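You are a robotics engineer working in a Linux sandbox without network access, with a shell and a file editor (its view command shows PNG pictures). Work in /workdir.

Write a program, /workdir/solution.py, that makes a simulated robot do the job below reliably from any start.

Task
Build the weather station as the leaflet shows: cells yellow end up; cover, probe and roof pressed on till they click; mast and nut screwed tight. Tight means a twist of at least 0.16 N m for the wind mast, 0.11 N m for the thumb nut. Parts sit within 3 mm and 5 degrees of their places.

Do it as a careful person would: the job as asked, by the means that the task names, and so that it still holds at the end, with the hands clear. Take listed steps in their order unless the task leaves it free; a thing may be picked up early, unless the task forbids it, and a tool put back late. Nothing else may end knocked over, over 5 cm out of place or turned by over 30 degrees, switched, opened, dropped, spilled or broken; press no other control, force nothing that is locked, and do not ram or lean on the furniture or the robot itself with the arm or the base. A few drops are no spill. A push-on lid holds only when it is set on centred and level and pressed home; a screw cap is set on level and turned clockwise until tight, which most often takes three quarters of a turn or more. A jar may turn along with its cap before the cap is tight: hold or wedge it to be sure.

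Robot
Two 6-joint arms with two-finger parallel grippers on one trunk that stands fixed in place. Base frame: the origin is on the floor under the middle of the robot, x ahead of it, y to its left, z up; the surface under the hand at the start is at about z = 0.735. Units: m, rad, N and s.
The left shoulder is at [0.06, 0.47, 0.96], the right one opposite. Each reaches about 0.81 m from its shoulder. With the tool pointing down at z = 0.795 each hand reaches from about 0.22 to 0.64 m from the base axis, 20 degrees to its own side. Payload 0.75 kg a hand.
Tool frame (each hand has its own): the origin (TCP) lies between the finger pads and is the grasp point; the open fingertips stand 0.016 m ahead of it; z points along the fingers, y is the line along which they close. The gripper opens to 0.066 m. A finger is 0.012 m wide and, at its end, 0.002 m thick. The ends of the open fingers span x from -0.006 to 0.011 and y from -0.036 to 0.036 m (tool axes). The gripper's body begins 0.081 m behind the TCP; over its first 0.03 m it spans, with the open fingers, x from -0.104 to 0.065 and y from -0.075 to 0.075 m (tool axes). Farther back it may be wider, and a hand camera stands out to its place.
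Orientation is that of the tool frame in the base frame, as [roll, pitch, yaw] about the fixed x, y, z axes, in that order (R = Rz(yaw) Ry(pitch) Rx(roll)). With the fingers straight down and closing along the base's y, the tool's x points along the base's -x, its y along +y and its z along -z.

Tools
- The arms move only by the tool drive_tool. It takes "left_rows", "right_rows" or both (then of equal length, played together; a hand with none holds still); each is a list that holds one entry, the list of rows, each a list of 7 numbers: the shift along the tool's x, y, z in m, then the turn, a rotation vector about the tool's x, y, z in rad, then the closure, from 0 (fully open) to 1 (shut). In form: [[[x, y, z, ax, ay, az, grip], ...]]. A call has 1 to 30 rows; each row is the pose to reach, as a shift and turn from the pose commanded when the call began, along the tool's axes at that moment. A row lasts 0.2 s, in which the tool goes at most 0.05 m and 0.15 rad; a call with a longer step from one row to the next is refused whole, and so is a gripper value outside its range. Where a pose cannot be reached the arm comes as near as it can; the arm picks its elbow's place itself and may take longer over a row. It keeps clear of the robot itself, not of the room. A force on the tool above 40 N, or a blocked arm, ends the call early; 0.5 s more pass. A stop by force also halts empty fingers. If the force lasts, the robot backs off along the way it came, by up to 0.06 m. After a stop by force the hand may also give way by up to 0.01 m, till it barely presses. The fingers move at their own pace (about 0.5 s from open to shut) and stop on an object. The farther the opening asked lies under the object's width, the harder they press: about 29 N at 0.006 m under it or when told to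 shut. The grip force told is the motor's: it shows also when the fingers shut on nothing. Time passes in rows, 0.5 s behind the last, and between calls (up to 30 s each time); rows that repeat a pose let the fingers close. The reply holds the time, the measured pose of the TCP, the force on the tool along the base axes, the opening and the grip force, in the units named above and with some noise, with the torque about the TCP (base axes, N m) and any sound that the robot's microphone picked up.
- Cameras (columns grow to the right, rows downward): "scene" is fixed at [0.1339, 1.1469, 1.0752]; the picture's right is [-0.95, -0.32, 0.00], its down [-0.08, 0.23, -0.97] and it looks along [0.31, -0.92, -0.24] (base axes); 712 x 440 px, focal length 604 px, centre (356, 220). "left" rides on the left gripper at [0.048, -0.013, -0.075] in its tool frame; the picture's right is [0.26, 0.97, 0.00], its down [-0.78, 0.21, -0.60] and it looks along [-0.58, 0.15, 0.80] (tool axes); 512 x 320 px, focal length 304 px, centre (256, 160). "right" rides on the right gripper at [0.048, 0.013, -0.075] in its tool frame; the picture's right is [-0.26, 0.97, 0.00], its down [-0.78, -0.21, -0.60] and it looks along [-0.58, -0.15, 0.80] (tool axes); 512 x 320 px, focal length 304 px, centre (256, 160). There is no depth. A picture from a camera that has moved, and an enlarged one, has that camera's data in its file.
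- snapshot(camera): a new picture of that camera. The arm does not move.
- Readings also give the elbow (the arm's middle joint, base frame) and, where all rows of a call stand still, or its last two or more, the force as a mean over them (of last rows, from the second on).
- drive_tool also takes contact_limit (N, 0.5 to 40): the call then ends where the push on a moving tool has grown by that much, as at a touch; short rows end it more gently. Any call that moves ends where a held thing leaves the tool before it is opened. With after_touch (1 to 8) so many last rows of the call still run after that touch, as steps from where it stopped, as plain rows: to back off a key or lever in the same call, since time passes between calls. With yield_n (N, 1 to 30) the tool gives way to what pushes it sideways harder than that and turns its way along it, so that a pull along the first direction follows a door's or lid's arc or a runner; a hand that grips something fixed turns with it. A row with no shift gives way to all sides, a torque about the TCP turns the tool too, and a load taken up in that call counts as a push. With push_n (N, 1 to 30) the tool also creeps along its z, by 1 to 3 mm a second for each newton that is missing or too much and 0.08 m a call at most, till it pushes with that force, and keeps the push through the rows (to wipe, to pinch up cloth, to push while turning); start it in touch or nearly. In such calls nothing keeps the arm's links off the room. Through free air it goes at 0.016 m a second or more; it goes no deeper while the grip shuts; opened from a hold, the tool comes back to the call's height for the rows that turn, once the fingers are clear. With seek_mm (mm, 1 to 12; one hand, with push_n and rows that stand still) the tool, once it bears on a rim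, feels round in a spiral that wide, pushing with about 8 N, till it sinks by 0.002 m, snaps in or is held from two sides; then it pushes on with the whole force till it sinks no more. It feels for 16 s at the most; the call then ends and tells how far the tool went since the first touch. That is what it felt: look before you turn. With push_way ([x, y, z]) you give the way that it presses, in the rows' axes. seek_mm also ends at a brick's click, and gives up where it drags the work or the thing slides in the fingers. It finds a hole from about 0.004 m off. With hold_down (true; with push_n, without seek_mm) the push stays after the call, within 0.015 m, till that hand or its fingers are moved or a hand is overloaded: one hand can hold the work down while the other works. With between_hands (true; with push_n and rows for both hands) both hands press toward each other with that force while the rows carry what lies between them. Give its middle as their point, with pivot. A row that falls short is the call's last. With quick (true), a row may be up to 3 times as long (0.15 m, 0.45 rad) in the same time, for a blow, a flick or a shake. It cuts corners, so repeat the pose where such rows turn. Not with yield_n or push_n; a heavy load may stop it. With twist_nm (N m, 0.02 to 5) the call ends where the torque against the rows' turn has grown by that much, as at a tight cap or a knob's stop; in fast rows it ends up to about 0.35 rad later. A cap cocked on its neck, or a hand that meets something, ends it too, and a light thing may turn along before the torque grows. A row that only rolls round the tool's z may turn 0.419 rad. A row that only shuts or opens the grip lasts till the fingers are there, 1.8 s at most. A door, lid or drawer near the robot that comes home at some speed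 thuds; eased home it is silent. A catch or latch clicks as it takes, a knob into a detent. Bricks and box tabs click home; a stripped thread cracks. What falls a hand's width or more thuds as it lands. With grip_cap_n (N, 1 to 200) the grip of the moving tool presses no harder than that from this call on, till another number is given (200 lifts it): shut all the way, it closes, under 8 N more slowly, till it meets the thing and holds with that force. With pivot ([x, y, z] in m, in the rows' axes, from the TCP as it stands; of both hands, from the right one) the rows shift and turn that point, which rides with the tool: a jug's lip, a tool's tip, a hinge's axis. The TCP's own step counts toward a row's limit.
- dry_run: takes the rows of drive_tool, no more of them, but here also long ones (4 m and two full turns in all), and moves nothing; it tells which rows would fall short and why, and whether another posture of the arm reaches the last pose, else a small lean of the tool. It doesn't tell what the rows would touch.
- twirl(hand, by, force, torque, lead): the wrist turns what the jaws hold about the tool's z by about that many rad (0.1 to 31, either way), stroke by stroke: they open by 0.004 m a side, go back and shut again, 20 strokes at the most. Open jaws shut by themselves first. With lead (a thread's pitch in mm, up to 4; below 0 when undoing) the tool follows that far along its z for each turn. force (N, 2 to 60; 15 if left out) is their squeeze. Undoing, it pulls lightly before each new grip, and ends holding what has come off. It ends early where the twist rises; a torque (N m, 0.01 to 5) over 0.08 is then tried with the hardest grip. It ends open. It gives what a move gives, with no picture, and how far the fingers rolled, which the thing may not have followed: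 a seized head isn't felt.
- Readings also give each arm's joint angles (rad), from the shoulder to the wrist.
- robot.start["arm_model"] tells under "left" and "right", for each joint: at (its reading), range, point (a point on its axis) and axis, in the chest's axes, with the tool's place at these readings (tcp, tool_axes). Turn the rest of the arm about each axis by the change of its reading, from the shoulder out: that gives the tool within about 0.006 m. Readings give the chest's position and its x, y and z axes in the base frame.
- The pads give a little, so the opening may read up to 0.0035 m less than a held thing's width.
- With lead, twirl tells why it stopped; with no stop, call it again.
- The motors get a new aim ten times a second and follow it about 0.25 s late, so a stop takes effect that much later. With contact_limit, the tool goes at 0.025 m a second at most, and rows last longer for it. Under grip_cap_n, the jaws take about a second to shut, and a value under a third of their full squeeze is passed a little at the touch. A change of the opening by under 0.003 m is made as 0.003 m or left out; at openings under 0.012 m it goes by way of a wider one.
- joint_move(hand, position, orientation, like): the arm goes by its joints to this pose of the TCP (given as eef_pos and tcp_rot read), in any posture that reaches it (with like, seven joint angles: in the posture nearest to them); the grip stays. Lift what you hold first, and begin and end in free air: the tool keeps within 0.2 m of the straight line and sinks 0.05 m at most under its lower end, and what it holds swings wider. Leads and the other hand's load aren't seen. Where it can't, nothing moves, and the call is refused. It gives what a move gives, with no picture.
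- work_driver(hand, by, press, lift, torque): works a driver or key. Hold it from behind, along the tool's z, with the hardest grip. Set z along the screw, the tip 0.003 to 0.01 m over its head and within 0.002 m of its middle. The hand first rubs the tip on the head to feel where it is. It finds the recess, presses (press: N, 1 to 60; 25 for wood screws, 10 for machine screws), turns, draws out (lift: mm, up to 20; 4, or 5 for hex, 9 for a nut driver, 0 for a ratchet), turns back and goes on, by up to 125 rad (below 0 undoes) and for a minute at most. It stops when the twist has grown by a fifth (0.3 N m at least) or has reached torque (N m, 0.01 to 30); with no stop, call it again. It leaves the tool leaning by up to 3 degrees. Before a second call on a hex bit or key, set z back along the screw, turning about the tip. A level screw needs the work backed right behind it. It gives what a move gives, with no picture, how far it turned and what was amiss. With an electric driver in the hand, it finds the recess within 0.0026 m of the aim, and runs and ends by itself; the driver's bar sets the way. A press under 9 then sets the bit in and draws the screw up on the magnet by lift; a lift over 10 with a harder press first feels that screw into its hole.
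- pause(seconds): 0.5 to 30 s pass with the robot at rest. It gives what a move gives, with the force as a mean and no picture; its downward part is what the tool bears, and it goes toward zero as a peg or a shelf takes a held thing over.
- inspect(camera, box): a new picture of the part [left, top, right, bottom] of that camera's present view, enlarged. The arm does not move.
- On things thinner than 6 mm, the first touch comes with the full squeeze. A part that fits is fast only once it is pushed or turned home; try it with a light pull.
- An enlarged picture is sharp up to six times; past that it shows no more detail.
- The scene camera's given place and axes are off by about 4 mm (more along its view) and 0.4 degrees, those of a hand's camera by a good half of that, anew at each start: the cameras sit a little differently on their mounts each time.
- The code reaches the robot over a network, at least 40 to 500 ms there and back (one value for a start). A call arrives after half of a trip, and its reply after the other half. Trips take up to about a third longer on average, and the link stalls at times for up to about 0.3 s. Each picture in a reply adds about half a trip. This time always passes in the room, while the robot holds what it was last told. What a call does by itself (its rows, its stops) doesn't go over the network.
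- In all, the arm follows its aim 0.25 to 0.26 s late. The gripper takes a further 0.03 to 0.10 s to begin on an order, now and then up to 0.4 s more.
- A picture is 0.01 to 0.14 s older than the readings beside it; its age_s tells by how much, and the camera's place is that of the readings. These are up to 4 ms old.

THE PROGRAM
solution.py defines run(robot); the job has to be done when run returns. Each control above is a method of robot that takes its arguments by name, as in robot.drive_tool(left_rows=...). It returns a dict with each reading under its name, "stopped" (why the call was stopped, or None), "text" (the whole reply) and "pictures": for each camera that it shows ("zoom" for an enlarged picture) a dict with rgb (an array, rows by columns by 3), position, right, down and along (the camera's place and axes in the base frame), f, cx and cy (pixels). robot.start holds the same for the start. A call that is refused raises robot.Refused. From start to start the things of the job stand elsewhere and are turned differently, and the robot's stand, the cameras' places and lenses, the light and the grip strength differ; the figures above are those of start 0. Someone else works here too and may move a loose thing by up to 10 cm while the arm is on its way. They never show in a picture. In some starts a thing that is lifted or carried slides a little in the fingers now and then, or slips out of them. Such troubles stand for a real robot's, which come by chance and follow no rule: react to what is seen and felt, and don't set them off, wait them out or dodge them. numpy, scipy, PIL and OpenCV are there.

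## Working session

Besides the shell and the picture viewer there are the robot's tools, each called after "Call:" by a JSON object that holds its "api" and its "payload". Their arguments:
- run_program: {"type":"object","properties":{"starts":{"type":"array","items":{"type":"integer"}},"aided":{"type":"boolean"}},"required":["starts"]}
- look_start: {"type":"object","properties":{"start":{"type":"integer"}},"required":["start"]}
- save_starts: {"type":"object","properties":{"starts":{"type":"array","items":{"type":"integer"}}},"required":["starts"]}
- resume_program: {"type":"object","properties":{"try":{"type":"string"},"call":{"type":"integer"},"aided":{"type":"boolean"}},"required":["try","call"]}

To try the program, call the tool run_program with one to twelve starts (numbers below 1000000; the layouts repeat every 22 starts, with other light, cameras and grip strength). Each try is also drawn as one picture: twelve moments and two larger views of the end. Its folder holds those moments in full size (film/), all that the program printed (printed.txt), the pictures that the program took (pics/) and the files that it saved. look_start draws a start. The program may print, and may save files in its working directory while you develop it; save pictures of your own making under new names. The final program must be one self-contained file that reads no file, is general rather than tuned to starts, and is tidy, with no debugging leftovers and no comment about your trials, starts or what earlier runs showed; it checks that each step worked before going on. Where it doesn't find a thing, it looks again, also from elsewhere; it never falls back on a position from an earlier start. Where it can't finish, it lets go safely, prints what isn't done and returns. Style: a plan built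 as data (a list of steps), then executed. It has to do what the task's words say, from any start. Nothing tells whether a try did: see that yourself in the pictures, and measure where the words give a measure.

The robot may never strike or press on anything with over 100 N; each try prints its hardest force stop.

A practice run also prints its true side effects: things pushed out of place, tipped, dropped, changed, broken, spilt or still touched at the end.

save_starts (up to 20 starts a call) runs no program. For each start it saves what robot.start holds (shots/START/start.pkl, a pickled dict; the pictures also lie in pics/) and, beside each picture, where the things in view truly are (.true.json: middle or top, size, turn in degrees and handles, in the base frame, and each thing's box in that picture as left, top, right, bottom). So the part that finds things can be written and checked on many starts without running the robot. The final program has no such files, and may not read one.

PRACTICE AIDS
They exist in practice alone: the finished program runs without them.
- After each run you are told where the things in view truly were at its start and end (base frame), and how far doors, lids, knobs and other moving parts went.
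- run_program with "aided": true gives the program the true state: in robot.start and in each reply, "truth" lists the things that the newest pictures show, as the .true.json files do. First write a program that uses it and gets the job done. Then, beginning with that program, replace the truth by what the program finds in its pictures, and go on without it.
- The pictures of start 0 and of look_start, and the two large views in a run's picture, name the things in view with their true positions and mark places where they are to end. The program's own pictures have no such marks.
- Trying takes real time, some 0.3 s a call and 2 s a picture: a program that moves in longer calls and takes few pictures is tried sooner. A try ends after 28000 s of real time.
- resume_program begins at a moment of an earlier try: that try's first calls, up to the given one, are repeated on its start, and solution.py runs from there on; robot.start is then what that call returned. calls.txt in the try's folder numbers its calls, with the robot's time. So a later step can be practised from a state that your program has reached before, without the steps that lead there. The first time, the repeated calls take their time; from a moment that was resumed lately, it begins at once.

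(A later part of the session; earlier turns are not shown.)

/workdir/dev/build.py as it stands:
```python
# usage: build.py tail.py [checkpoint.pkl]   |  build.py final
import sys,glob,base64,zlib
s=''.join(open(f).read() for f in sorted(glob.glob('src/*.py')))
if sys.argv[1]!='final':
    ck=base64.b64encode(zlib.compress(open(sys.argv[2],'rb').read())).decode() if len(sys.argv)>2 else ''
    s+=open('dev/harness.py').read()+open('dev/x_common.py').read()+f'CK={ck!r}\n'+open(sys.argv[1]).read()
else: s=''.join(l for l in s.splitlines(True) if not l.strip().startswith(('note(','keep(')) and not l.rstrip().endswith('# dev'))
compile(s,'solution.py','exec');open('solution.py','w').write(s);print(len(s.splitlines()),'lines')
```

Call:
{"api": "run_program", "payload": {"starts": [88,89,90,91,94,95,96,98,101,102,103,104]}}

```text
start 88: the program ran to its end; ended at 3411 s after 1371 calls; force stops 0; side effects: none; picture: runs/047_start88/film.png
truly, at the start (base frame, m): penlight cell middle [0.611, 0.104, 0.769], turned 56.0 degrees; penlight cell middle [0.583, 0.55, 0.769], turned -136.0 degrees; shield louvre middle [0.386, 0.139, 0.75], turned 74.0 degrees; shield louvre middle [0.379, 0.513, 0.748], turned 134.0 degrees; shield louvre middle [0.437, 0.35, 0.75], turned -40.0 degrees; shield louvre middle [0.49, 0.538, 0.75], turned -93.0 degrees; rain tube middle [0.448, 0.035, 0.779], turned -173.0 degrees; rain funnel middle [0.407, -0.314, 0.751], turned 86.0 degrees; cup rotor middle [0.675, -0.259, 0.759], turned 128.0 degrees; spacer ring middle [0.54, -0.286, 0.745], turned -169.0 degrees; wind vane middle [0.645, -0.026, 0.764], turned -90.0 degrees; cell cover middle [0.549, 0.616, 0.754], turned -40.0 degrees; temperature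 probe middle [0.63, 0.365, 0.786], turned -90.0 degrees; shield roof middle [0.557, 0.361, 0.753], turned 121.0 degrees; wind mast middle [0.54, -0.075, 0.834], turned -90.0 degrees; thumb nut middle [0.396, -0.06, 0.752], turned 40.0 degrees
truly, at the end (base frame, m): shield louvre middle [0.54, 0.259, 0.801], turned 138.0 degrees; shield louvre middle [0.54, 0.26, 0.827], turned -25.0 degrees; shield louvre middle [0.54, 0.26, 0.788], turned -1.0 degrees; shield louvre middle [0.541, 0.26, 0.814], turned -172.0 degrees; rain tube middle [0.54, 0.04, 0.805], turned -136.0 degrees; rain funnel middle [0.539, 0.039, 0.845], turned -166.0 degrees; cup rotor middle [0.53, 0.124, 0.885], turned 137.0 degrees; spacer ring middle [0.539, 0.115, 0.904], turned -34.0 degrees; wind vane middle [0.539, 0.121, 0.928], turned 100.0 degrees; cell cover middle [0.54, 0.185, 0.798], turned 90.0 degrees; shield roof middle [0.54, 0.26, 0.844], turned 0.0 degrees; wind mast middle [0.54, 0.115, 0.856], turned -45.0 degrees; thumb nut middle [0.54, 0.115, 0.941], turned 97.0 degrees
cell: dropped
vane: no hand can bring the vane to its place
ALL DONE

start 89: the program ran to its end; ended at 2917 s after 1130 calls; force stops 0; side effects: station ring is still touched; picture: runs/047_start89/film.png
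truly, at the start (base frame, m): penlight cell middle [0.395, 0.259, 0.769], turned 74.0 degrees; penlight cell middle [0.569, 0.558, 0.76], turned 159.0 degrees; shield louvre middle [0.416, 0.045, 0.75], turned 174.0 degrees; shield louvre middle [0.344, 0.44, 0.741], turned -166.0 degrees; shield louvre middle [0.645, 0.201, 0.75], turned -152.0 degrees; shield louvre middle [0.521, 0.35, 0.75], turned 8.0 degrees; rain tube middle [0.412, 0.208, 0.779], turned -162.0 degrees; rain funnel middle [0.404, -0.12, 0.76], turned -62.0 degrees; cup rotor middle [0.621, -0.266, 0.759], turned 93.0 degrees; spacer ring middle [0.571, -0.082, 0.748], turned 6.0 degrees; wind vane middle [0.567, -0.175, 0.764], turned -178.0 degrees; cell cover middle [0.65, 0.488, 0.758], turned 38.0 degrees; temperature probe middle [0.63, 0.315, 0.786], turned -90.0 degrees; shield roof middle [0.509, 0.484, 0.753], turned 59.0 degrees; wind mast middle [0.54, -0.125, 0.834], turned -90.0 degrees; thumb nut middle [0.404, -0.36, 0.743], turned -176.0 degrees
truly, at the end (base frame, m): shield louvre middle [0.54, 0.209, 0.814], turned 117.0 degrees; shield louvre middle [0.54, 0.209, 0.827], turned -74.0 degrees; shield louvre middle [0.54, 0.209, 0.788], turned 168.0 degrees; shield louvre middle [0.54, 0.209, 0.801], turned -136.0 degrees; rain tube middle [0.538, -0.01, 0.805], turned 90.0 degrees; rain funnel middle [0.538, -0.01, 0.845], turned 17.0 degrees; cup rotor middle [0.528, 0.073, 0.885], turned 142.0 degrees; spacer ring middle [0.542, 0.061, 1.085], turned -62.0 degrees; wind vane middle [0.567, -0.175, 0.764], turned -178.0 degrees; cell cover middle [0.539, 0.135, 0.798], turned -91.0 degrees; shield roof middle [0.54, 0.21, 0.844], turned -103.0 degrees; wind mast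 middle [0.538, 0.065, 0.856], turned -136.0 degrees; thumb nut middle [0.404, -0.36, 0.743], turned -176.0 degrees; weather station base middle [0.538, 0.1, 0.774], turned -91.0 degrees; cork work board middle [0.54, 0.1, 0.747], turned -90.0 degrees; weather station leaflet middle [0.807, 0.108, 0.868], turned -91.0 degrees
cover: dropped
ring: the left arm fell short: out of reach
ring: the ring cannot be set down as it is held
ring: the ring cannot be set down as it is held
ring: the ring cannot be set down as it is held
ring: the ring cannot be set down as it is held
ring: the ring cannot be set down as it is held
ring: the ring cannot be set down as it is held
ring: the ring cannot be set down as it is held
ring: the ring cannot be set down as it is held
ring: the ring cannot be set down as it is held
ring: the ring cannot be set down as it is held
ring: the ring cannot be set down as it is held
GAVE UP ring
withdrawing: the ring cannot be set down as it is held
withdrawing: the ring cannot be set down as it is held
withdrawing: the ring cannot be set down as it is held

start 90: the program ran to its end; ended at 3638 s after 1433 calls; force stops 0; side effects: none; picture: runs/047_start90/film.png
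truly, at the start (base frame, m): penlight cell middle [0.688, 0.356, 0.769], turned -11.0 degrees; penlight cell middle [0.526, 0.564, 0.76], turned 20.0 degrees; shield louvre middle [0.436, 0.295, 0.75], turned -105.0 degrees; shield louvre middle [0.393, 0.416, 0.75], turned -166.0 degrees; shield louvre middle [0.435, 0.192, 0.75], turned -101.0 degrees; shield louvre middle [0.395, 0.113, 0.75], turned -8.0 degrees; rain tube middle [0.413, 0.005, 0.779], turned -129.0 degrees; rain funnel middle [0.474, -0.16, 0.76], turned -101.0 degrees; cup rotor middle [0.649, -0.34, 0.752], turned 10.0 degrees; spacer ring middle [0.49, -0.365, 0.739], turned 108.0 degrees; wind vane middle [0.615, -0.229, 0.764], turned -10.0 degrees; cell cover middle [0.582, 0.314, 0.758], turned 98.0 degrees; temperature probe middle [0.63, 0.315, 0.786], turned -90.0 degrees; shield roof middle [0.665, 0.54, 0.751], turned -112.0 degrees; wind mast middle [0.54, -0.125, 0.834], turned -90.0 degrees; thumb nut middle [0.51, -0.29, 0.752], turned 70.0 degrees
truly, at the end (base frame, m): shield louvre middle [0.54, 0.21, 0.801], turned 122.0 degrees; shield louvre middle [0.54, 0.21, 0.827], turned -62.0 degrees; shield louvre middle [0.54, 0.21, 0.788], turned 30.0 degrees; shield louvre middle [0.54, 0.209, 0.814], turned 121.0 degrees; rain tube middle [0.538, -0.009, 0.805], turned 165.0 degrees; rain funnel middle [0.538, -0.009, 0.845], turned -41.0 degrees; cup rotor middle [0.534, 0.078, 0.885], turned 109.0 degrees; spacer ring middle [0.539, 0.065, 0.904], turned 48.0 degrees; wind vane middle [0.541, 0.07, 0.928], turned 64.0 degrees; cell cover middle [0.539, 0.135, 0.798], turned 89.0 degrees; shield roof middle [0.54, 0.21, 0.844], turned -105.0 degrees; wind mast middle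 [0.539, 0.065, 0.856], turned -20.0 degrees; thumb nut middle [0.539, 0.065, 0.941], turned 49.0 degrees
probe: dropped
ALL DONE

start 91: the program ran to its end; ended at 3200 s after 1367 calls; force stops 0; side effects: none; picture: runs/047_start91/film.png
truly, at the start (base frame, m): penlight cell middle [0.518, 0.328, 0.769], turned -157.0 degrees; penlight cell middle [0.474, 0.366, 0.769], turned -62.0 degrees; shield louvre middle [0.447, 0.087, 0.75], turned -163.0 degrees; shield louvre middle [0.418, 0.461, 0.75], turned 91.0 degrees; shield louvre middle [0.601, 0.455, 0.75], turned 52.0 degrees; shield louvre middle [0.446, 0.201, 0.75], turned 16.0 degrees; rain tube middle [0.479, -0.199, 0.779], turned 137.0 degrees; rain funnel middle [0.494, -0.323, 0.76], turned -20.0 degrees; cup rotor middle [0.691, -0.322, 0.759], turned 17.0 degrees; spacer ring middle [0.588, -0.214, 0.748], turned 78.0 degrees; wind vane middle [0.645, -0.126, 0.764], turned -90.0 degrees; cell cover middle [0.692, 0.418, 0.758], turned -114.0 degrees; temperature probe middle [0.63, 0.265, 0.786], turned -90.0 degrees; shield roof middle [0.492, 0.474, 0.753], turned -70.0 degrees; wind mast middle [0.54, -0.175, 0.834], turned -90.0 degrees; thumb nut middle [0.509, -0.417, 0.743], turned -78.0 degrees
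truly, at the end (base frame, m): shield louvre middle [0.54, 0.16, 0.788], turned 103.0 degrees; shield louvre middle [0.54, 0.16, 0.827], turned -166.0 degrees; shield louvre middle [0.54, 0.159, 0.814], turned 104.0 degrees; shield louvre middle [0.54, 0.16, 0.801], turned 100.0 degrees; rain tube middle [0.538, -0.06, 0.805], turned -136.0 degrees; rain funnel middle [0.537, -0.059, 0.845], turned 101.0 degrees; cup rotor middle [0.551, 0.017, 0.885], turned 11.0 degrees; spacer ring middle [0.538, 0.015, 0.904], turned 32.0 degrees; wind vane middle [0.537, 0.009, 0.928], turned -97.0 degrees; cell cover middle [0.539, 0.085, 0.798], turned 90.0 degrees; shield roof middle [0.54, 0.16, 0.844], turned 127.0 degrees; wind mast middle [0.538, 0.015, 0.856], turned -107.0 degrees; thumb nut middle [0.538, 0.015, 0.941], turned -103.0 degrees
louvre: dropped
ALL DONE

start 94: the program ran to its end; ended at 3827 s after 1545 calls; force stops 0; side effects: none; picture: runs/047_start94/film.png
truly, at the start (base frame, m): penlight cell middle [0.581, 0.279, 0.769], turned -155.0 degrees; penlight cell middle [0.527, 0.367, 0.769], turned -132.0 degrees; shield louvre middle [0.516, 0.283, 0.75], turned -96.0 degrees; shield louvre middle [0.373, 0.446, 0.747], turned -100.0 degrees; shield louvre middle [0.692, 0.327, 0.75], turned 176.0 degrees; shield louvre middle [0.591, 0.517, 0.741], turned 165.0 degrees; rain tube middle [0.549, -0.415, 0.77], turned -21.0 degrees; rain funnel middle [0.408, -0.413, 0.751], turned 66.0 degrees; cup rotor middle [0.683, -0.351, 0.759], turned -88.0 degrees; spacer ring middle [0.632, -0.196, 0.748], turned 88.0 degrees; wind vane middle [0.426, 0.038, 0.764], turned -117.0 degrees; cell cover middle [0.671, 0.443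, 0.758], turned 173.0 degrees; temperature probe middle [0.63, 0.265, 0.786], turned -90.0 degrees; shield roof middle [0.392, 0.25, 0.753], turned 37.0 degrees; wind mast middle [0.54, -0.175, 0.834], turned -90.0 degrees; thumb nut middle [0.479, -0.292, 0.752], turned -27.0 degrees
truly, at the end (base frame, m): shield louvre middle [0.541, 0.16, 0.788], turned -83.0 degrees; shield louvre middle [0.54, 0.16, 0.814], turned 89.0 degrees; shield louvre middle [0.54, 0.16, 0.801], turned 117.0 degrees; shield louvre middle [0.54, 0.16, 0.827], turned 70.0 degrees; rain tube middle [0.539, -0.059, 0.805], turned 97.0 degrees; rain funnel middle [0.539, -0.059, 0.845], turned -30.0 degrees; cup rotor middle [0.538, 0.002, 0.885], turned -97.0 degrees; spacer ring middle [0.54, 0.016, 0.904], turned 98.0 degrees; wind vane middle [0.534, 0.014, 0.928], turned -160.0 degrees; cell cover middle [0.54, 0.086, 0.798], turned 90.0 degrees; shield roof middle [0.54, 0.161, 0.844], turned 117.0 degrees; wind mast middle [0.539, 0.016, 0.856], turned -108.0 degrees; thumb nut middle [0.539, 0.016, 0.941], turned -66.0 degrees
roof: dropped
roof: the roof is not where it was
ALL DONE

start 95: the program ran to its end; ended at 3772 s after 1456 calls; force stops 0; side effects: none; picture: runs/047_start95/film.png
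truly, at the start (base frame, m): penlight cell middle [0.451, 0.255, 0.769], turned 147.0 degrees; penlight cell middle [0.574, 0.383, 0.769], turned 103.0 degrees; shield louvre middle [0.432, 0.312, 0.75], turned 6.0 degrees; shield louvre middle [0.378, 0.412, 0.748], turned 115.0 degrees; shield louvre middle [0.438, 0.075, 0.75], turned -63.0 degrees; shield louvre middle [0.556, 0.294, 0.75], turned -152.0 degrees; rain tube middle [0.394, -0.178, 0.779], turned -122.0 degrees; rain funnel middle [0.494, -0.408, 0.751], turned 12.0 degrees; cup rotor middle [0.692, -0.405, 0.752], turned -114.0 degrees; spacer ring middle [0.444, -0.247, 0.748], turned 144.0 degrees; wind vane middle [0.645, -0.126, 0.764], turned -90.0 degrees; cell cover middle [0.574, 0.488, 0.757], turned -176.0 degrees; temperature probe middle [0.63, 0.265, 0.786], turned -90.0 degrees; shield roof middle [0.659, 0.458, 0.753], turned 135.0 degrees; wind mast middle [0.54, -0.175, 0.834], turned -90.0 degrees; thumb nut middle [0.57, -0.224, 0.752], turned 141.0 degrees
truly, at the end (base frame, m): shield louvre middle [0.539, 0.159, 0.801], turned 113.0 degrees; shield louvre middle [0.539, 0.159, 0.827], turned -170.0 degrees; shield louvre middle [0.539, 0.16, 0.788], turned -88.0 degrees; shield louvre middle [0.539, 0.159, 0.814], turned -150.0 degrees; rain tube middle [0.537, -0.06, 0.805], turned 135.0 degrees; rain funnel middle [0.537, -0.06, 0.845], turned 149.0 degrees; cup rotor middle [0.55, 0.009, 0.885], turned -26.0 degrees; spacer ring middle [0.538, 0.015, 0.904], turned -100.0 degrees; wind vane middle [0.536, 0.009, 0.928], turned -111.0 degrees; cell cover middle [0.539, 0.085, 0.798], turned 89.0 degrees; shield roof middle [0.54, 0.16, 0.844], turned 81.0 degrees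; wind mast middle [0.538, 0.015, 0.856], turned -125.0 degrees; thumb nut middle [0.538, 0.015, 0.941], turned 121.0 degrees
louvre: the louvre is not where it was
tube: dropped
ALL DONE

start 96: the program ran to its end; ended at 6551 s after 2967 calls; force stops 0; side effects: none; picture: runs/047_start96/film.png
truly, at the start (base frame, m): penlight cell middle [0.43, 0.253, 0.769], turned 114.0 degrees; penlight cell middle [0.59, 0.397, 0.769], turned -95.0 degrees; shield louvre middle [0.499, 0.471, 0.75], turned -7.0 degrees; shield louvre middle [0.392, 0.373, 0.75], turned 107.0 degrees; shield louvre middle [0.684, 0.504, 0.746], turned 178.0 degrees; shield louvre middle [0.694, 0.376, 0.75], turned 161.0 degrees; rain tube middle [0.442, -0.128, 0.779], turned 31.0 degrees; rain funnel middle [0.541, -0.244, 0.76], turned 75.0 degrees; cup rotor middle [0.462, -0.419, 0.752], turned -138.0 degrees; spacer ring middle [0.416, -0.191, 0.748], turned -125.0 degrees; wind vane middle [0.634, 0.037, 0.764], turned 79.0 degrees; cell cover middle [0.585, 0.51, 0.754], turned 157.0 degrees; temperature probe middle [0.63, 0.265, 0.786], turned -90.0 degrees; shield roof middle [0.526, 0.26, 0.753], turned -112.0 degrees; wind mast middle [0.54, -0.175, 0.834], turned -90.0 degrees; thumb nut middle [0.456, -0.289, 0.752], turned 54.0 degrees
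truly, at the end (base frame, m): shield louvre middle [0.538, 0.158, 0.801], turned 138.0 degrees; shield louvre middle [0.537, 0.158, 0.788], turned -75.0 degrees; shield louvre middle [0.539, 0.158, 0.814], turned 45.0 degrees; shield louvre middle [0.764, 0.304, 0.741], turned 113.0 degrees; rain tube middle [0.443, -0.129, 0.779], turned 31.0 degrees; rain funnel middle [0.542, -0.245, 0.76], turned 75.0 degrees; cup rotor middle [0.463, -0.419, 0.752], turned -138.0 degrees; spacer ring middle [0.417, -0.192, 0.748], turned -125.0 degrees; wind vane middle [0.308, 0.057, 0.755], turned -5.0 degrees; cell cover middle [0.541, 0.084, 0.798], turned 93.0 degrees; temperature probe middle [0.538, 0.158, 0.808], turned -139.0 degrees; shield roof middle [0.527, 0.259, 0.753], turned -112.0 degrees; wind mast middle [0.541, -0.176, 0.834], turned -90.0 degrees; thumb nut middle [0.457, -0.29, 0.752], turned 54.0 degrees
louvre: the louvre is not where it was
louvre: the louvre does not show in its place
louvre: the louvre does not show in its place
louvre: the louvre does not show in its place
louvre: the louvre does not show in its place
louvre: the louvre does not show in its place
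louvre: the louvre does not show in its place
louvre: the louvre does not show in its place
louvre: the louvre does not show in its place
louvre: the louvre does not show in its place
louvre: the louvre does not show in its place
louvre: the louvre does not show in its place
louvre: the louvre does not show in its place
GAVE UP louvre

start 98: the program ran to its end; ended at 5119 s after 2279 calls; force stops 0; side effects: none; picture: runs/047_start98/film.png
truly, at the start (base frame, m): penlight cell middle [0.63, 0.208, 0.769], turned 166.0 degrees; penlight cell middle [0.497, 0.249, 0.769], turned -55.0 degrees; shield louvre middle [0.397, 0.054, 0.75], turned -128.0 degrees; shield louvre middle [0.387, 0.336, 0.75], turned 178.0 degrees; shield louvre middle [0.384, 0.205, 0.749], turned 98.0 degrees; shield louvre middle [0.643, 0.132, 0.75], turned -127.0 degrees; rain tube middle [0.465, 0.037, 0.779], turned -10.0 degrees; rain funnel middle [0.451, -0.294, 0.76], turned 67.0 degrees; cup rotor middle [0.637, -0.362, 0.759], turned 162.0 degrees; spacer ring middle [0.53, -0.345, 0.748], turned -74.0 degrees; wind vane middle [0.645, -0.126, 0.764], turned -90.0 degrees; cell cover middle [0.453, 0.518, 0.749], turned -97.0 degrees; temperature probe middle [0.63, 0.265, 0.786], turned -90.0 degrees; shield roof middle [0.593, 0.517, 0.744], turned 14.0 degrees; wind mast middle [0.54, -0.175, 0.834], turned -90.0 degrees; thumb nut middle [0.529, -0.292, 0.752], turned 70.0 degrees
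truly, at the end (base frame, m): shield louvre middle [0.54, 0.159, 0.801], turned -107.0 degrees; shield louvre middle [0.54, 0.159, 0.814], turned -125.0 degrees; shield louvre middle [0.541, 0.159, 0.788], turned 160.0 degrees; shield louvre middle [0.54, 0.159, 0.827], turned 35.0 degrees; rain tube middle [0.54, -0.06, 0.805], turned -7.0 degrees; rain funnel middle [0.54, -0.06, 0.845], turned -163.0 degrees; cup rotor middle [0.638, -0.362, 0.759], turned 162.0 degrees; spacer ring middle [0.53, -0.345, 0.748], turned -74.0 degrees; wind vane middle [0.645, -0.126, 0.764], turned -90.0 degrees; cell cover middle [0.54, 0.085, 0.798], turned 90.0 degrees; shield roof middle [0.54, 0.16, 0.844], turned -118.0 degrees; wind mast middle [0.588, -0.026, 0.778], turned -107.0 degrees; thumb nut middle [0.529, -0.292, 0.752], turned 70.0 degrees
mast: dropped
mast: the fingers did not get the mast
mast: the fingers did not get the mast
mast: the fingers did not get the mast
mast: the fingers did not get the mast
mast: the fingers did not get the mast
mast: the fingers did not get the mast
mast: the fingers did not get the mast
mast: the fingers did not get the mast
mast: the fingers did not get the mast
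mast: the fingers did not get the mast
mast: the fingers did not get the mast
GAVE UP mast

start 101: the program ran to its end; ended at 3970 s after 1720 calls; force stops 0; side effects: none; picture: runs/047_start101/film.png
truly, at the start (base frame, m): penlight cell middle [0.662, 0.328, 0.769], turned 26.0 degrees; penlight cell middle [0.588, 0.547, 0.76], turned 76.0 degrees; shield louvre middle [0.641, 0.186, 0.75], turned 29.0 degrees; shield louvre middle [0.295, 0.473, 0.741], turned 114.0 degrees; shield louvre middle [0.388, 0.064, 0.75], turned 2.0 degrees; shield louvre middle [0.448, 0.232, 0.75], turned -32.0 degrees; rain tube middle [0.432, -0.068, 0.779], turned -113.0 degrees; rain funnel middle [0.357, -0.178, 0.753], turned 15.0 degrees; cup rotor middle [0.579, -0.346, 0.756], turned -107.0 degrees; spacer ring middle [0.59, -0.148, 0.748], turned 177.0 degrees; wind vane middle [0.645, -0.076, 0.764], turned -90.0 degrees; cell cover middle [0.54, 0.345, 0.758], turned -62.0 degrees; temperature probe middle [0.63, 0.315, 0.786], turned -90.0 degrees; shield roof middle [0.44, 0.57, 0.744], turned 78.0 degrees; wind mast middle [0.54, -0.125, 0.834], turned -90.0 degrees; thumb nut middle [0.508, -0.228, 0.752], turned 67.0 degrees
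truly, at the end (base frame, m): shield louvre middle [0.541, 0.208, 0.801], turned -4.0 degrees; shield louvre middle [0.541, 0.209, 0.827], turned 157.0 degrees; shield louvre middle [0.541, 0.208, 0.814], turned 168.0 degrees; shield louvre middle [0.541, 0.208, 0.788], turned 74.0 degrees; rain tube middle [0.541, -0.011, 0.805], turned -72.0 degrees; rain funnel middle [0.541, -0.011, 0.845], turned -153.0 degrees; cup rotor middle [0.532, 0.073, 0.885], turned 137.0 degrees; spacer ring middle [0.541, 0.064, 0.904], turned 135.0 degrees; wind vane middle [0.54, 0.058, 0.928], turned -101.0 degrees; cell cover middle [0.541, 0.134, 0.798], turned 91.0 degrees; shield roof middle [0.541, 0.209, 0.844], turned 125.0 degrees; wind mast middle [0.541, 0.064, 0.856], turned -123.0 degrees; thumb nut middle [0.541, 0.064, 0.941], turned 160.0 degrees
funnel: the funnel does not go in
rotor: dropped
rotor: the rotor does not show in its place
ALL DONE

start 102: the program ran to its end; ended at 3219 s after 1326 calls; force stops 0; side effects: none; picture: runs/047_start102/film.png
truly, at the start (base frame, m): penlight cell middle [0.357, 0.191, 0.742], turned 90.0 degrees; penlight cell middle [0.569, 0.26, 0.769], turned -165.0 degrees; shield louvre middle [0.404, -0.103, 0.75], turned -93.0 degrees; shield louvre middle [0.323, 0.267, 0.741], turned -68.0 degrees; shield louvre middle [0.584, 0.324, 0.75], turned 129.0 degrees; shield louvre middle [0.578, 0.417, 0.741], turned -179.0 degrees; rain tube middle [0.428, -0.229, 0.779], turned 134.0 degrees; rain funnel middle [0.429, -0.296, 0.76], turned 10.0 degrees; cup rotor middle [0.618, -0.442, 0.759], turned 45.0 degrees; spacer ring middle [0.483, -0.393, 0.748], turned -156.0 degrees; wind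 vane middle [0.645, -0.226, 0.764], turned -90.0 degrees; cell cover middle [0.701, 0.26, 0.756], turned 96.0 degrees; temperature probe middle [0.63, 0.165, 0.786], turned -90.0 degrees; shield roof middle [0.453, 0.194, 0.753], turned 156.0 degrees; wind mast middle [0.54, -0.275, 0.834], turned -90.0 degrees; thumb nut middle [0.455, -0.472, 0.752], turned 157.0 degrees
truly, at the end (base frame, m): shield louvre middle [0.54, 0.059, 0.788], turned -89.0 degrees; shield louvre middle [0.54, 0.059, 0.814], turned 48.0 degrees; shield louvre middle [0.54, 0.059, 0.801], turned 134.0 degrees; shield louvre middle [0.54, 0.059, 0.827], turned -159.0 degrees; rain tube middle [0.541, -0.161, 0.805], turned 14.0 degrees; rain funnel middle [0.541, -0.16, 0.845], turned -103.0 degrees; cup rotor middle [0.549, -0.076, 0.885], turned 47.0 degrees; spacer ring middle [0.54, -0.086, 0.904], turned -55.0 degrees; wind vane middle [0.536, -0.09, 0.928], turned -133.0 degrees; cell cover middle [0.54, -0.016, 0.798], turned 91.0 degrees; shield roof middle [0.54, 0.059, 0.844], turned 68.0 degrees; wind mast middle [0.54, -0.086, 0.856], turned -125.0 degrees; thumb nut middle [0.54, -0.086, 0.941], turned 125.0 degrees
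ring: dropped
ALL DONE

start 103: the program ran to its end; ended at 4821 s after 1891 calls; force stops 0; side effects: none; picture: runs/047_start103/film.png
truly, at the start (base frame, m): penlight cell middle [0.522, 0.187, 0.769], turned 76.0 degrees; penlight cell middle [0.6, 0.498, 0.76], turned 84.0 degrees; shield louvre middle [0.605, 0.403, 0.75], turned 90.0 degrees; shield louvre middle [0.474, 0.33, 0.75], turned 106.0 degrees; shield louvre middle [0.467, 0.111, 0.75], turned -36.0 degrees; shield louvre middle [0.745, 0.476, 0.749], turned 135.0 degrees; rain tube middle [0.62, -0.263, 0.779], turned 65.0 degrees; rain funnel middle [0.475, -0.234, 0.76], turned -71.0 degrees; cup rotor middle [0.726, -0.348, 0.759], turned -85.0 degrees; spacer ring middle [0.476, -0.333, 0.748], turned 152.0 degrees; wind vane middle [0.453, -0.062, 0.764], turned -12.0 degrees; cell cover middle [0.562, 0.282, 0.758], turned 151.0 degrees; temperature probe middle [0.68, 0.265, 0.786], turned -90.0 degrees; shield roof middle [0.535, 0.477, 0.753], turned -168.0 degrees; wind mast middle [0.59, -0.175, 0.834], turned -90.0 degrees; thumb nut middle [0.597, -0.419, 0.743], turned 135.0 degrees
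truly, at the end (base frame, m): shield louvre middle [0.592, 0.161, 0.814], turned 120.0 degrees; shield louvre middle [0.592, 0.161, 0.801], turned -171.0 degrees; shield louvre middle [0.592, 0.161, 0.788], turned -111.0 degrees; shield louvre middle [0.592, 0.161, 0.827], turned 40.0 degrees; rain tube middle [0.59, -0.058, 0.805], turned 29.0 degrees; rain funnel middle [0.59, -0.058, 0.845], turned 10.0 degrees; cup rotor middle [0.601, 0.008, 0.885], turned -37.0 degrees; spacer ring middle [0.591, 0.017, 0.904], turned 88.0 degrees; wind vane middle [0.594, 0.021, 0.928], turned 55.0 degrees; cell cover middle [0.591, 0.087, 0.798], turned 89.0 degrees; shield roof middle [0.592, 0.162, 0.844], turned 45.0 degrees; wind mast middle [0.59, 0.017, 0.856], turned -40.0 degrees; thumb nut middle [0.59, 0.017, 0.941], turned 120.0 degrees
cell: the cell cannot be set down as it is held
mast: no hand can turn the mast
mast: no hand can turn the mast
mast: no hand can turn the mast
vane: dropped
ALL DONE

start 104: the program ran to its end; ended at 4858 s after 2154 calls; force stops 0; side effects: none; picture: runs/047_start104/film.png
truly, at the start (base frame, m): penlight cell middle [0.529, 0.261, 0.769], turned 137.0 degrees; penlight cell middle [0.538, 0.357, 0.769], turned 121.0 degrees; shield louvre middle [0.626, 0.334, 0.75], turned -175.0 degrees; shield louvre middle [0.478, 0.336, 0.75], turned -82.0 degrees; shield louvre middle [0.498, -0.007, 0.75], turned 18.0 degrees; shield louvre middle [0.629, 0.235, 0.75], turned -175.0 degrees; rain tube middle [0.461, 0.096, 0.779], turned 95.0 degrees; rain funnel middle [0.456, -0.115, 0.76], turned -63.0 degrees; cup rotor middle [0.745, -0.42, 0.759], turned -56.0 degrees; spacer ring middle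 [0.507, -0.334, 0.748], turned 69.0 degrees; wind vane middle [0.695, -0.176, 0.764], turned -90.0 degrees; cell cover middle [0.738, 0.453, 0.754], turned 72.0 degrees; temperature probe middle [0.68, 0.215, 0.786], turned -90.0 degrees; shield roof middle [0.627, 0.455, 0.749], turned 12.0 degrees; wind mast middle [0.59, -0.225, 0.834], turned -90.0 degrees; thumb nut middle [0.465, -0.407, 0.752], turned 135.0 degrees
truly, at the end (base frame, m): shield louvre middle [0.59, 0.11, 0.814], turned -152.0 degrees; shield louvre middle [0.59, 0.11, 0.827], turned 20.0 degrees; shield louvre middle [0.59, 0.11, 0.801], turned -8.0 degrees; shield louvre middle [0.59, 0.11, 0.788], turned 113.0 degrees; rain tube middle [0.591, -0.109, 0.805], turned 48.0 degrees; rain funnel middle [0.591, -0.109, 0.845], turned -9.0 degrees; cup rotor middle [0.602, -0.042, 0.885], turned -34.0 degrees; spacer ring middle [0.591, -0.034, 0.904], turned 167.0 degrees; wind vane middle [0.589, -0.04, 0.928], turned -105.0 degrees; cell cover middle [0.59, 0.035, 0.798], turned 91.0 degrees; shield roof middle [0.59, 0.11, 0.844], turned -96.0 degrees; wind mast middle [0.591, -0.035, 0.856], turned -136.0 degrees; thumb nut middle [0.666, -0.086, 0.752], turned 171.0 degrees
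nut: dropped
nut: no hand can bring the nut to its place
nut: no hand can bring the nut to its place
nut: no hand can bring the nut to its place
nut: no hand can bring the nut to its place
nut: no hand can bring the nut to its place
nut: no hand can bring the nut to its place
nut: no hand can bring the nut to its place
nut: no hand can bring the nut to its place
nut: no hand can bring the nut to its place
nut: no hand can bring the nut to its place
nut: no hand can bring the nut to its place
GAVE UP nut
```

```bash
cd /workdir && ls && ls src dev | head -100 && wc -l src/*.py && diff -r src dev/src_047 && python3 dev/build.py final && python3 dev/lint.py && wc -l solution.py
```

```text
dev
pics
runs
shots
solution.py
src
start0
t1.py
t2.py
dev:
AB.sh
build.py
cal.py
col.py
crop.py
dbg.py
dbg2.py
det.py
dist.py
e1.py
e10.py
e11.py
e12.py
e13.py
e14.py
e15.py
e16.py
e17.py
e18.py
e19.py
e2.py
e20.py
e21.py
e22.py
e23.py
e24.py
e25.py
e26.py
e27.py
e28.py
e29.py
e3.py
e30.py
e31.py
e4.py
e5.py
e6.py
e7.py
e8.py
e9.py
f0.pkl
f1.pkl
f11.pkl
f14.pkl
f16.pkl
f18.pkl
f2.pkl
f7.pkl
fbak
fing.py
fit1.py
found.py
fr.py
fr2.py
grip.py
harness.py
kin.py
lib.py
lib0.py
lint.py
log.py
mot.py
ortho.py
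own.py
p1.py
p2.pkl
p2.py
p3.py
plan.py
plan2.py
plot.py
room1.py
room2.py
sfm.py
shape2.py
shape3.py
shapefit.py
sheet.py
show.py
sim.py
src_029
src_037
src_039
src_040
src_040pre
src_041
src_043
src_044
src_046
src_047
sub.py
sweep.py
t_a.py
t_cal.py
t_drop.py
t_e.py
t_e2.py
t_e3.py
t_exp.py
   178 src/a_base.py
   175 src/b_shapes.py
   268 src/c_fit.py
   133 src/d_calib.py
   321 src/e_search.py
   275 src/f_arm.py
   103 src/g_room.py
   251 src/h_grasp.py
   218 src/i_bench.py
    48 src/j_plan.py
   576 src/k_build.py
  2546 total
2501 lines
unused ['_', 'run']
unused methods []
unknown attrs []
2501 solution.py
```

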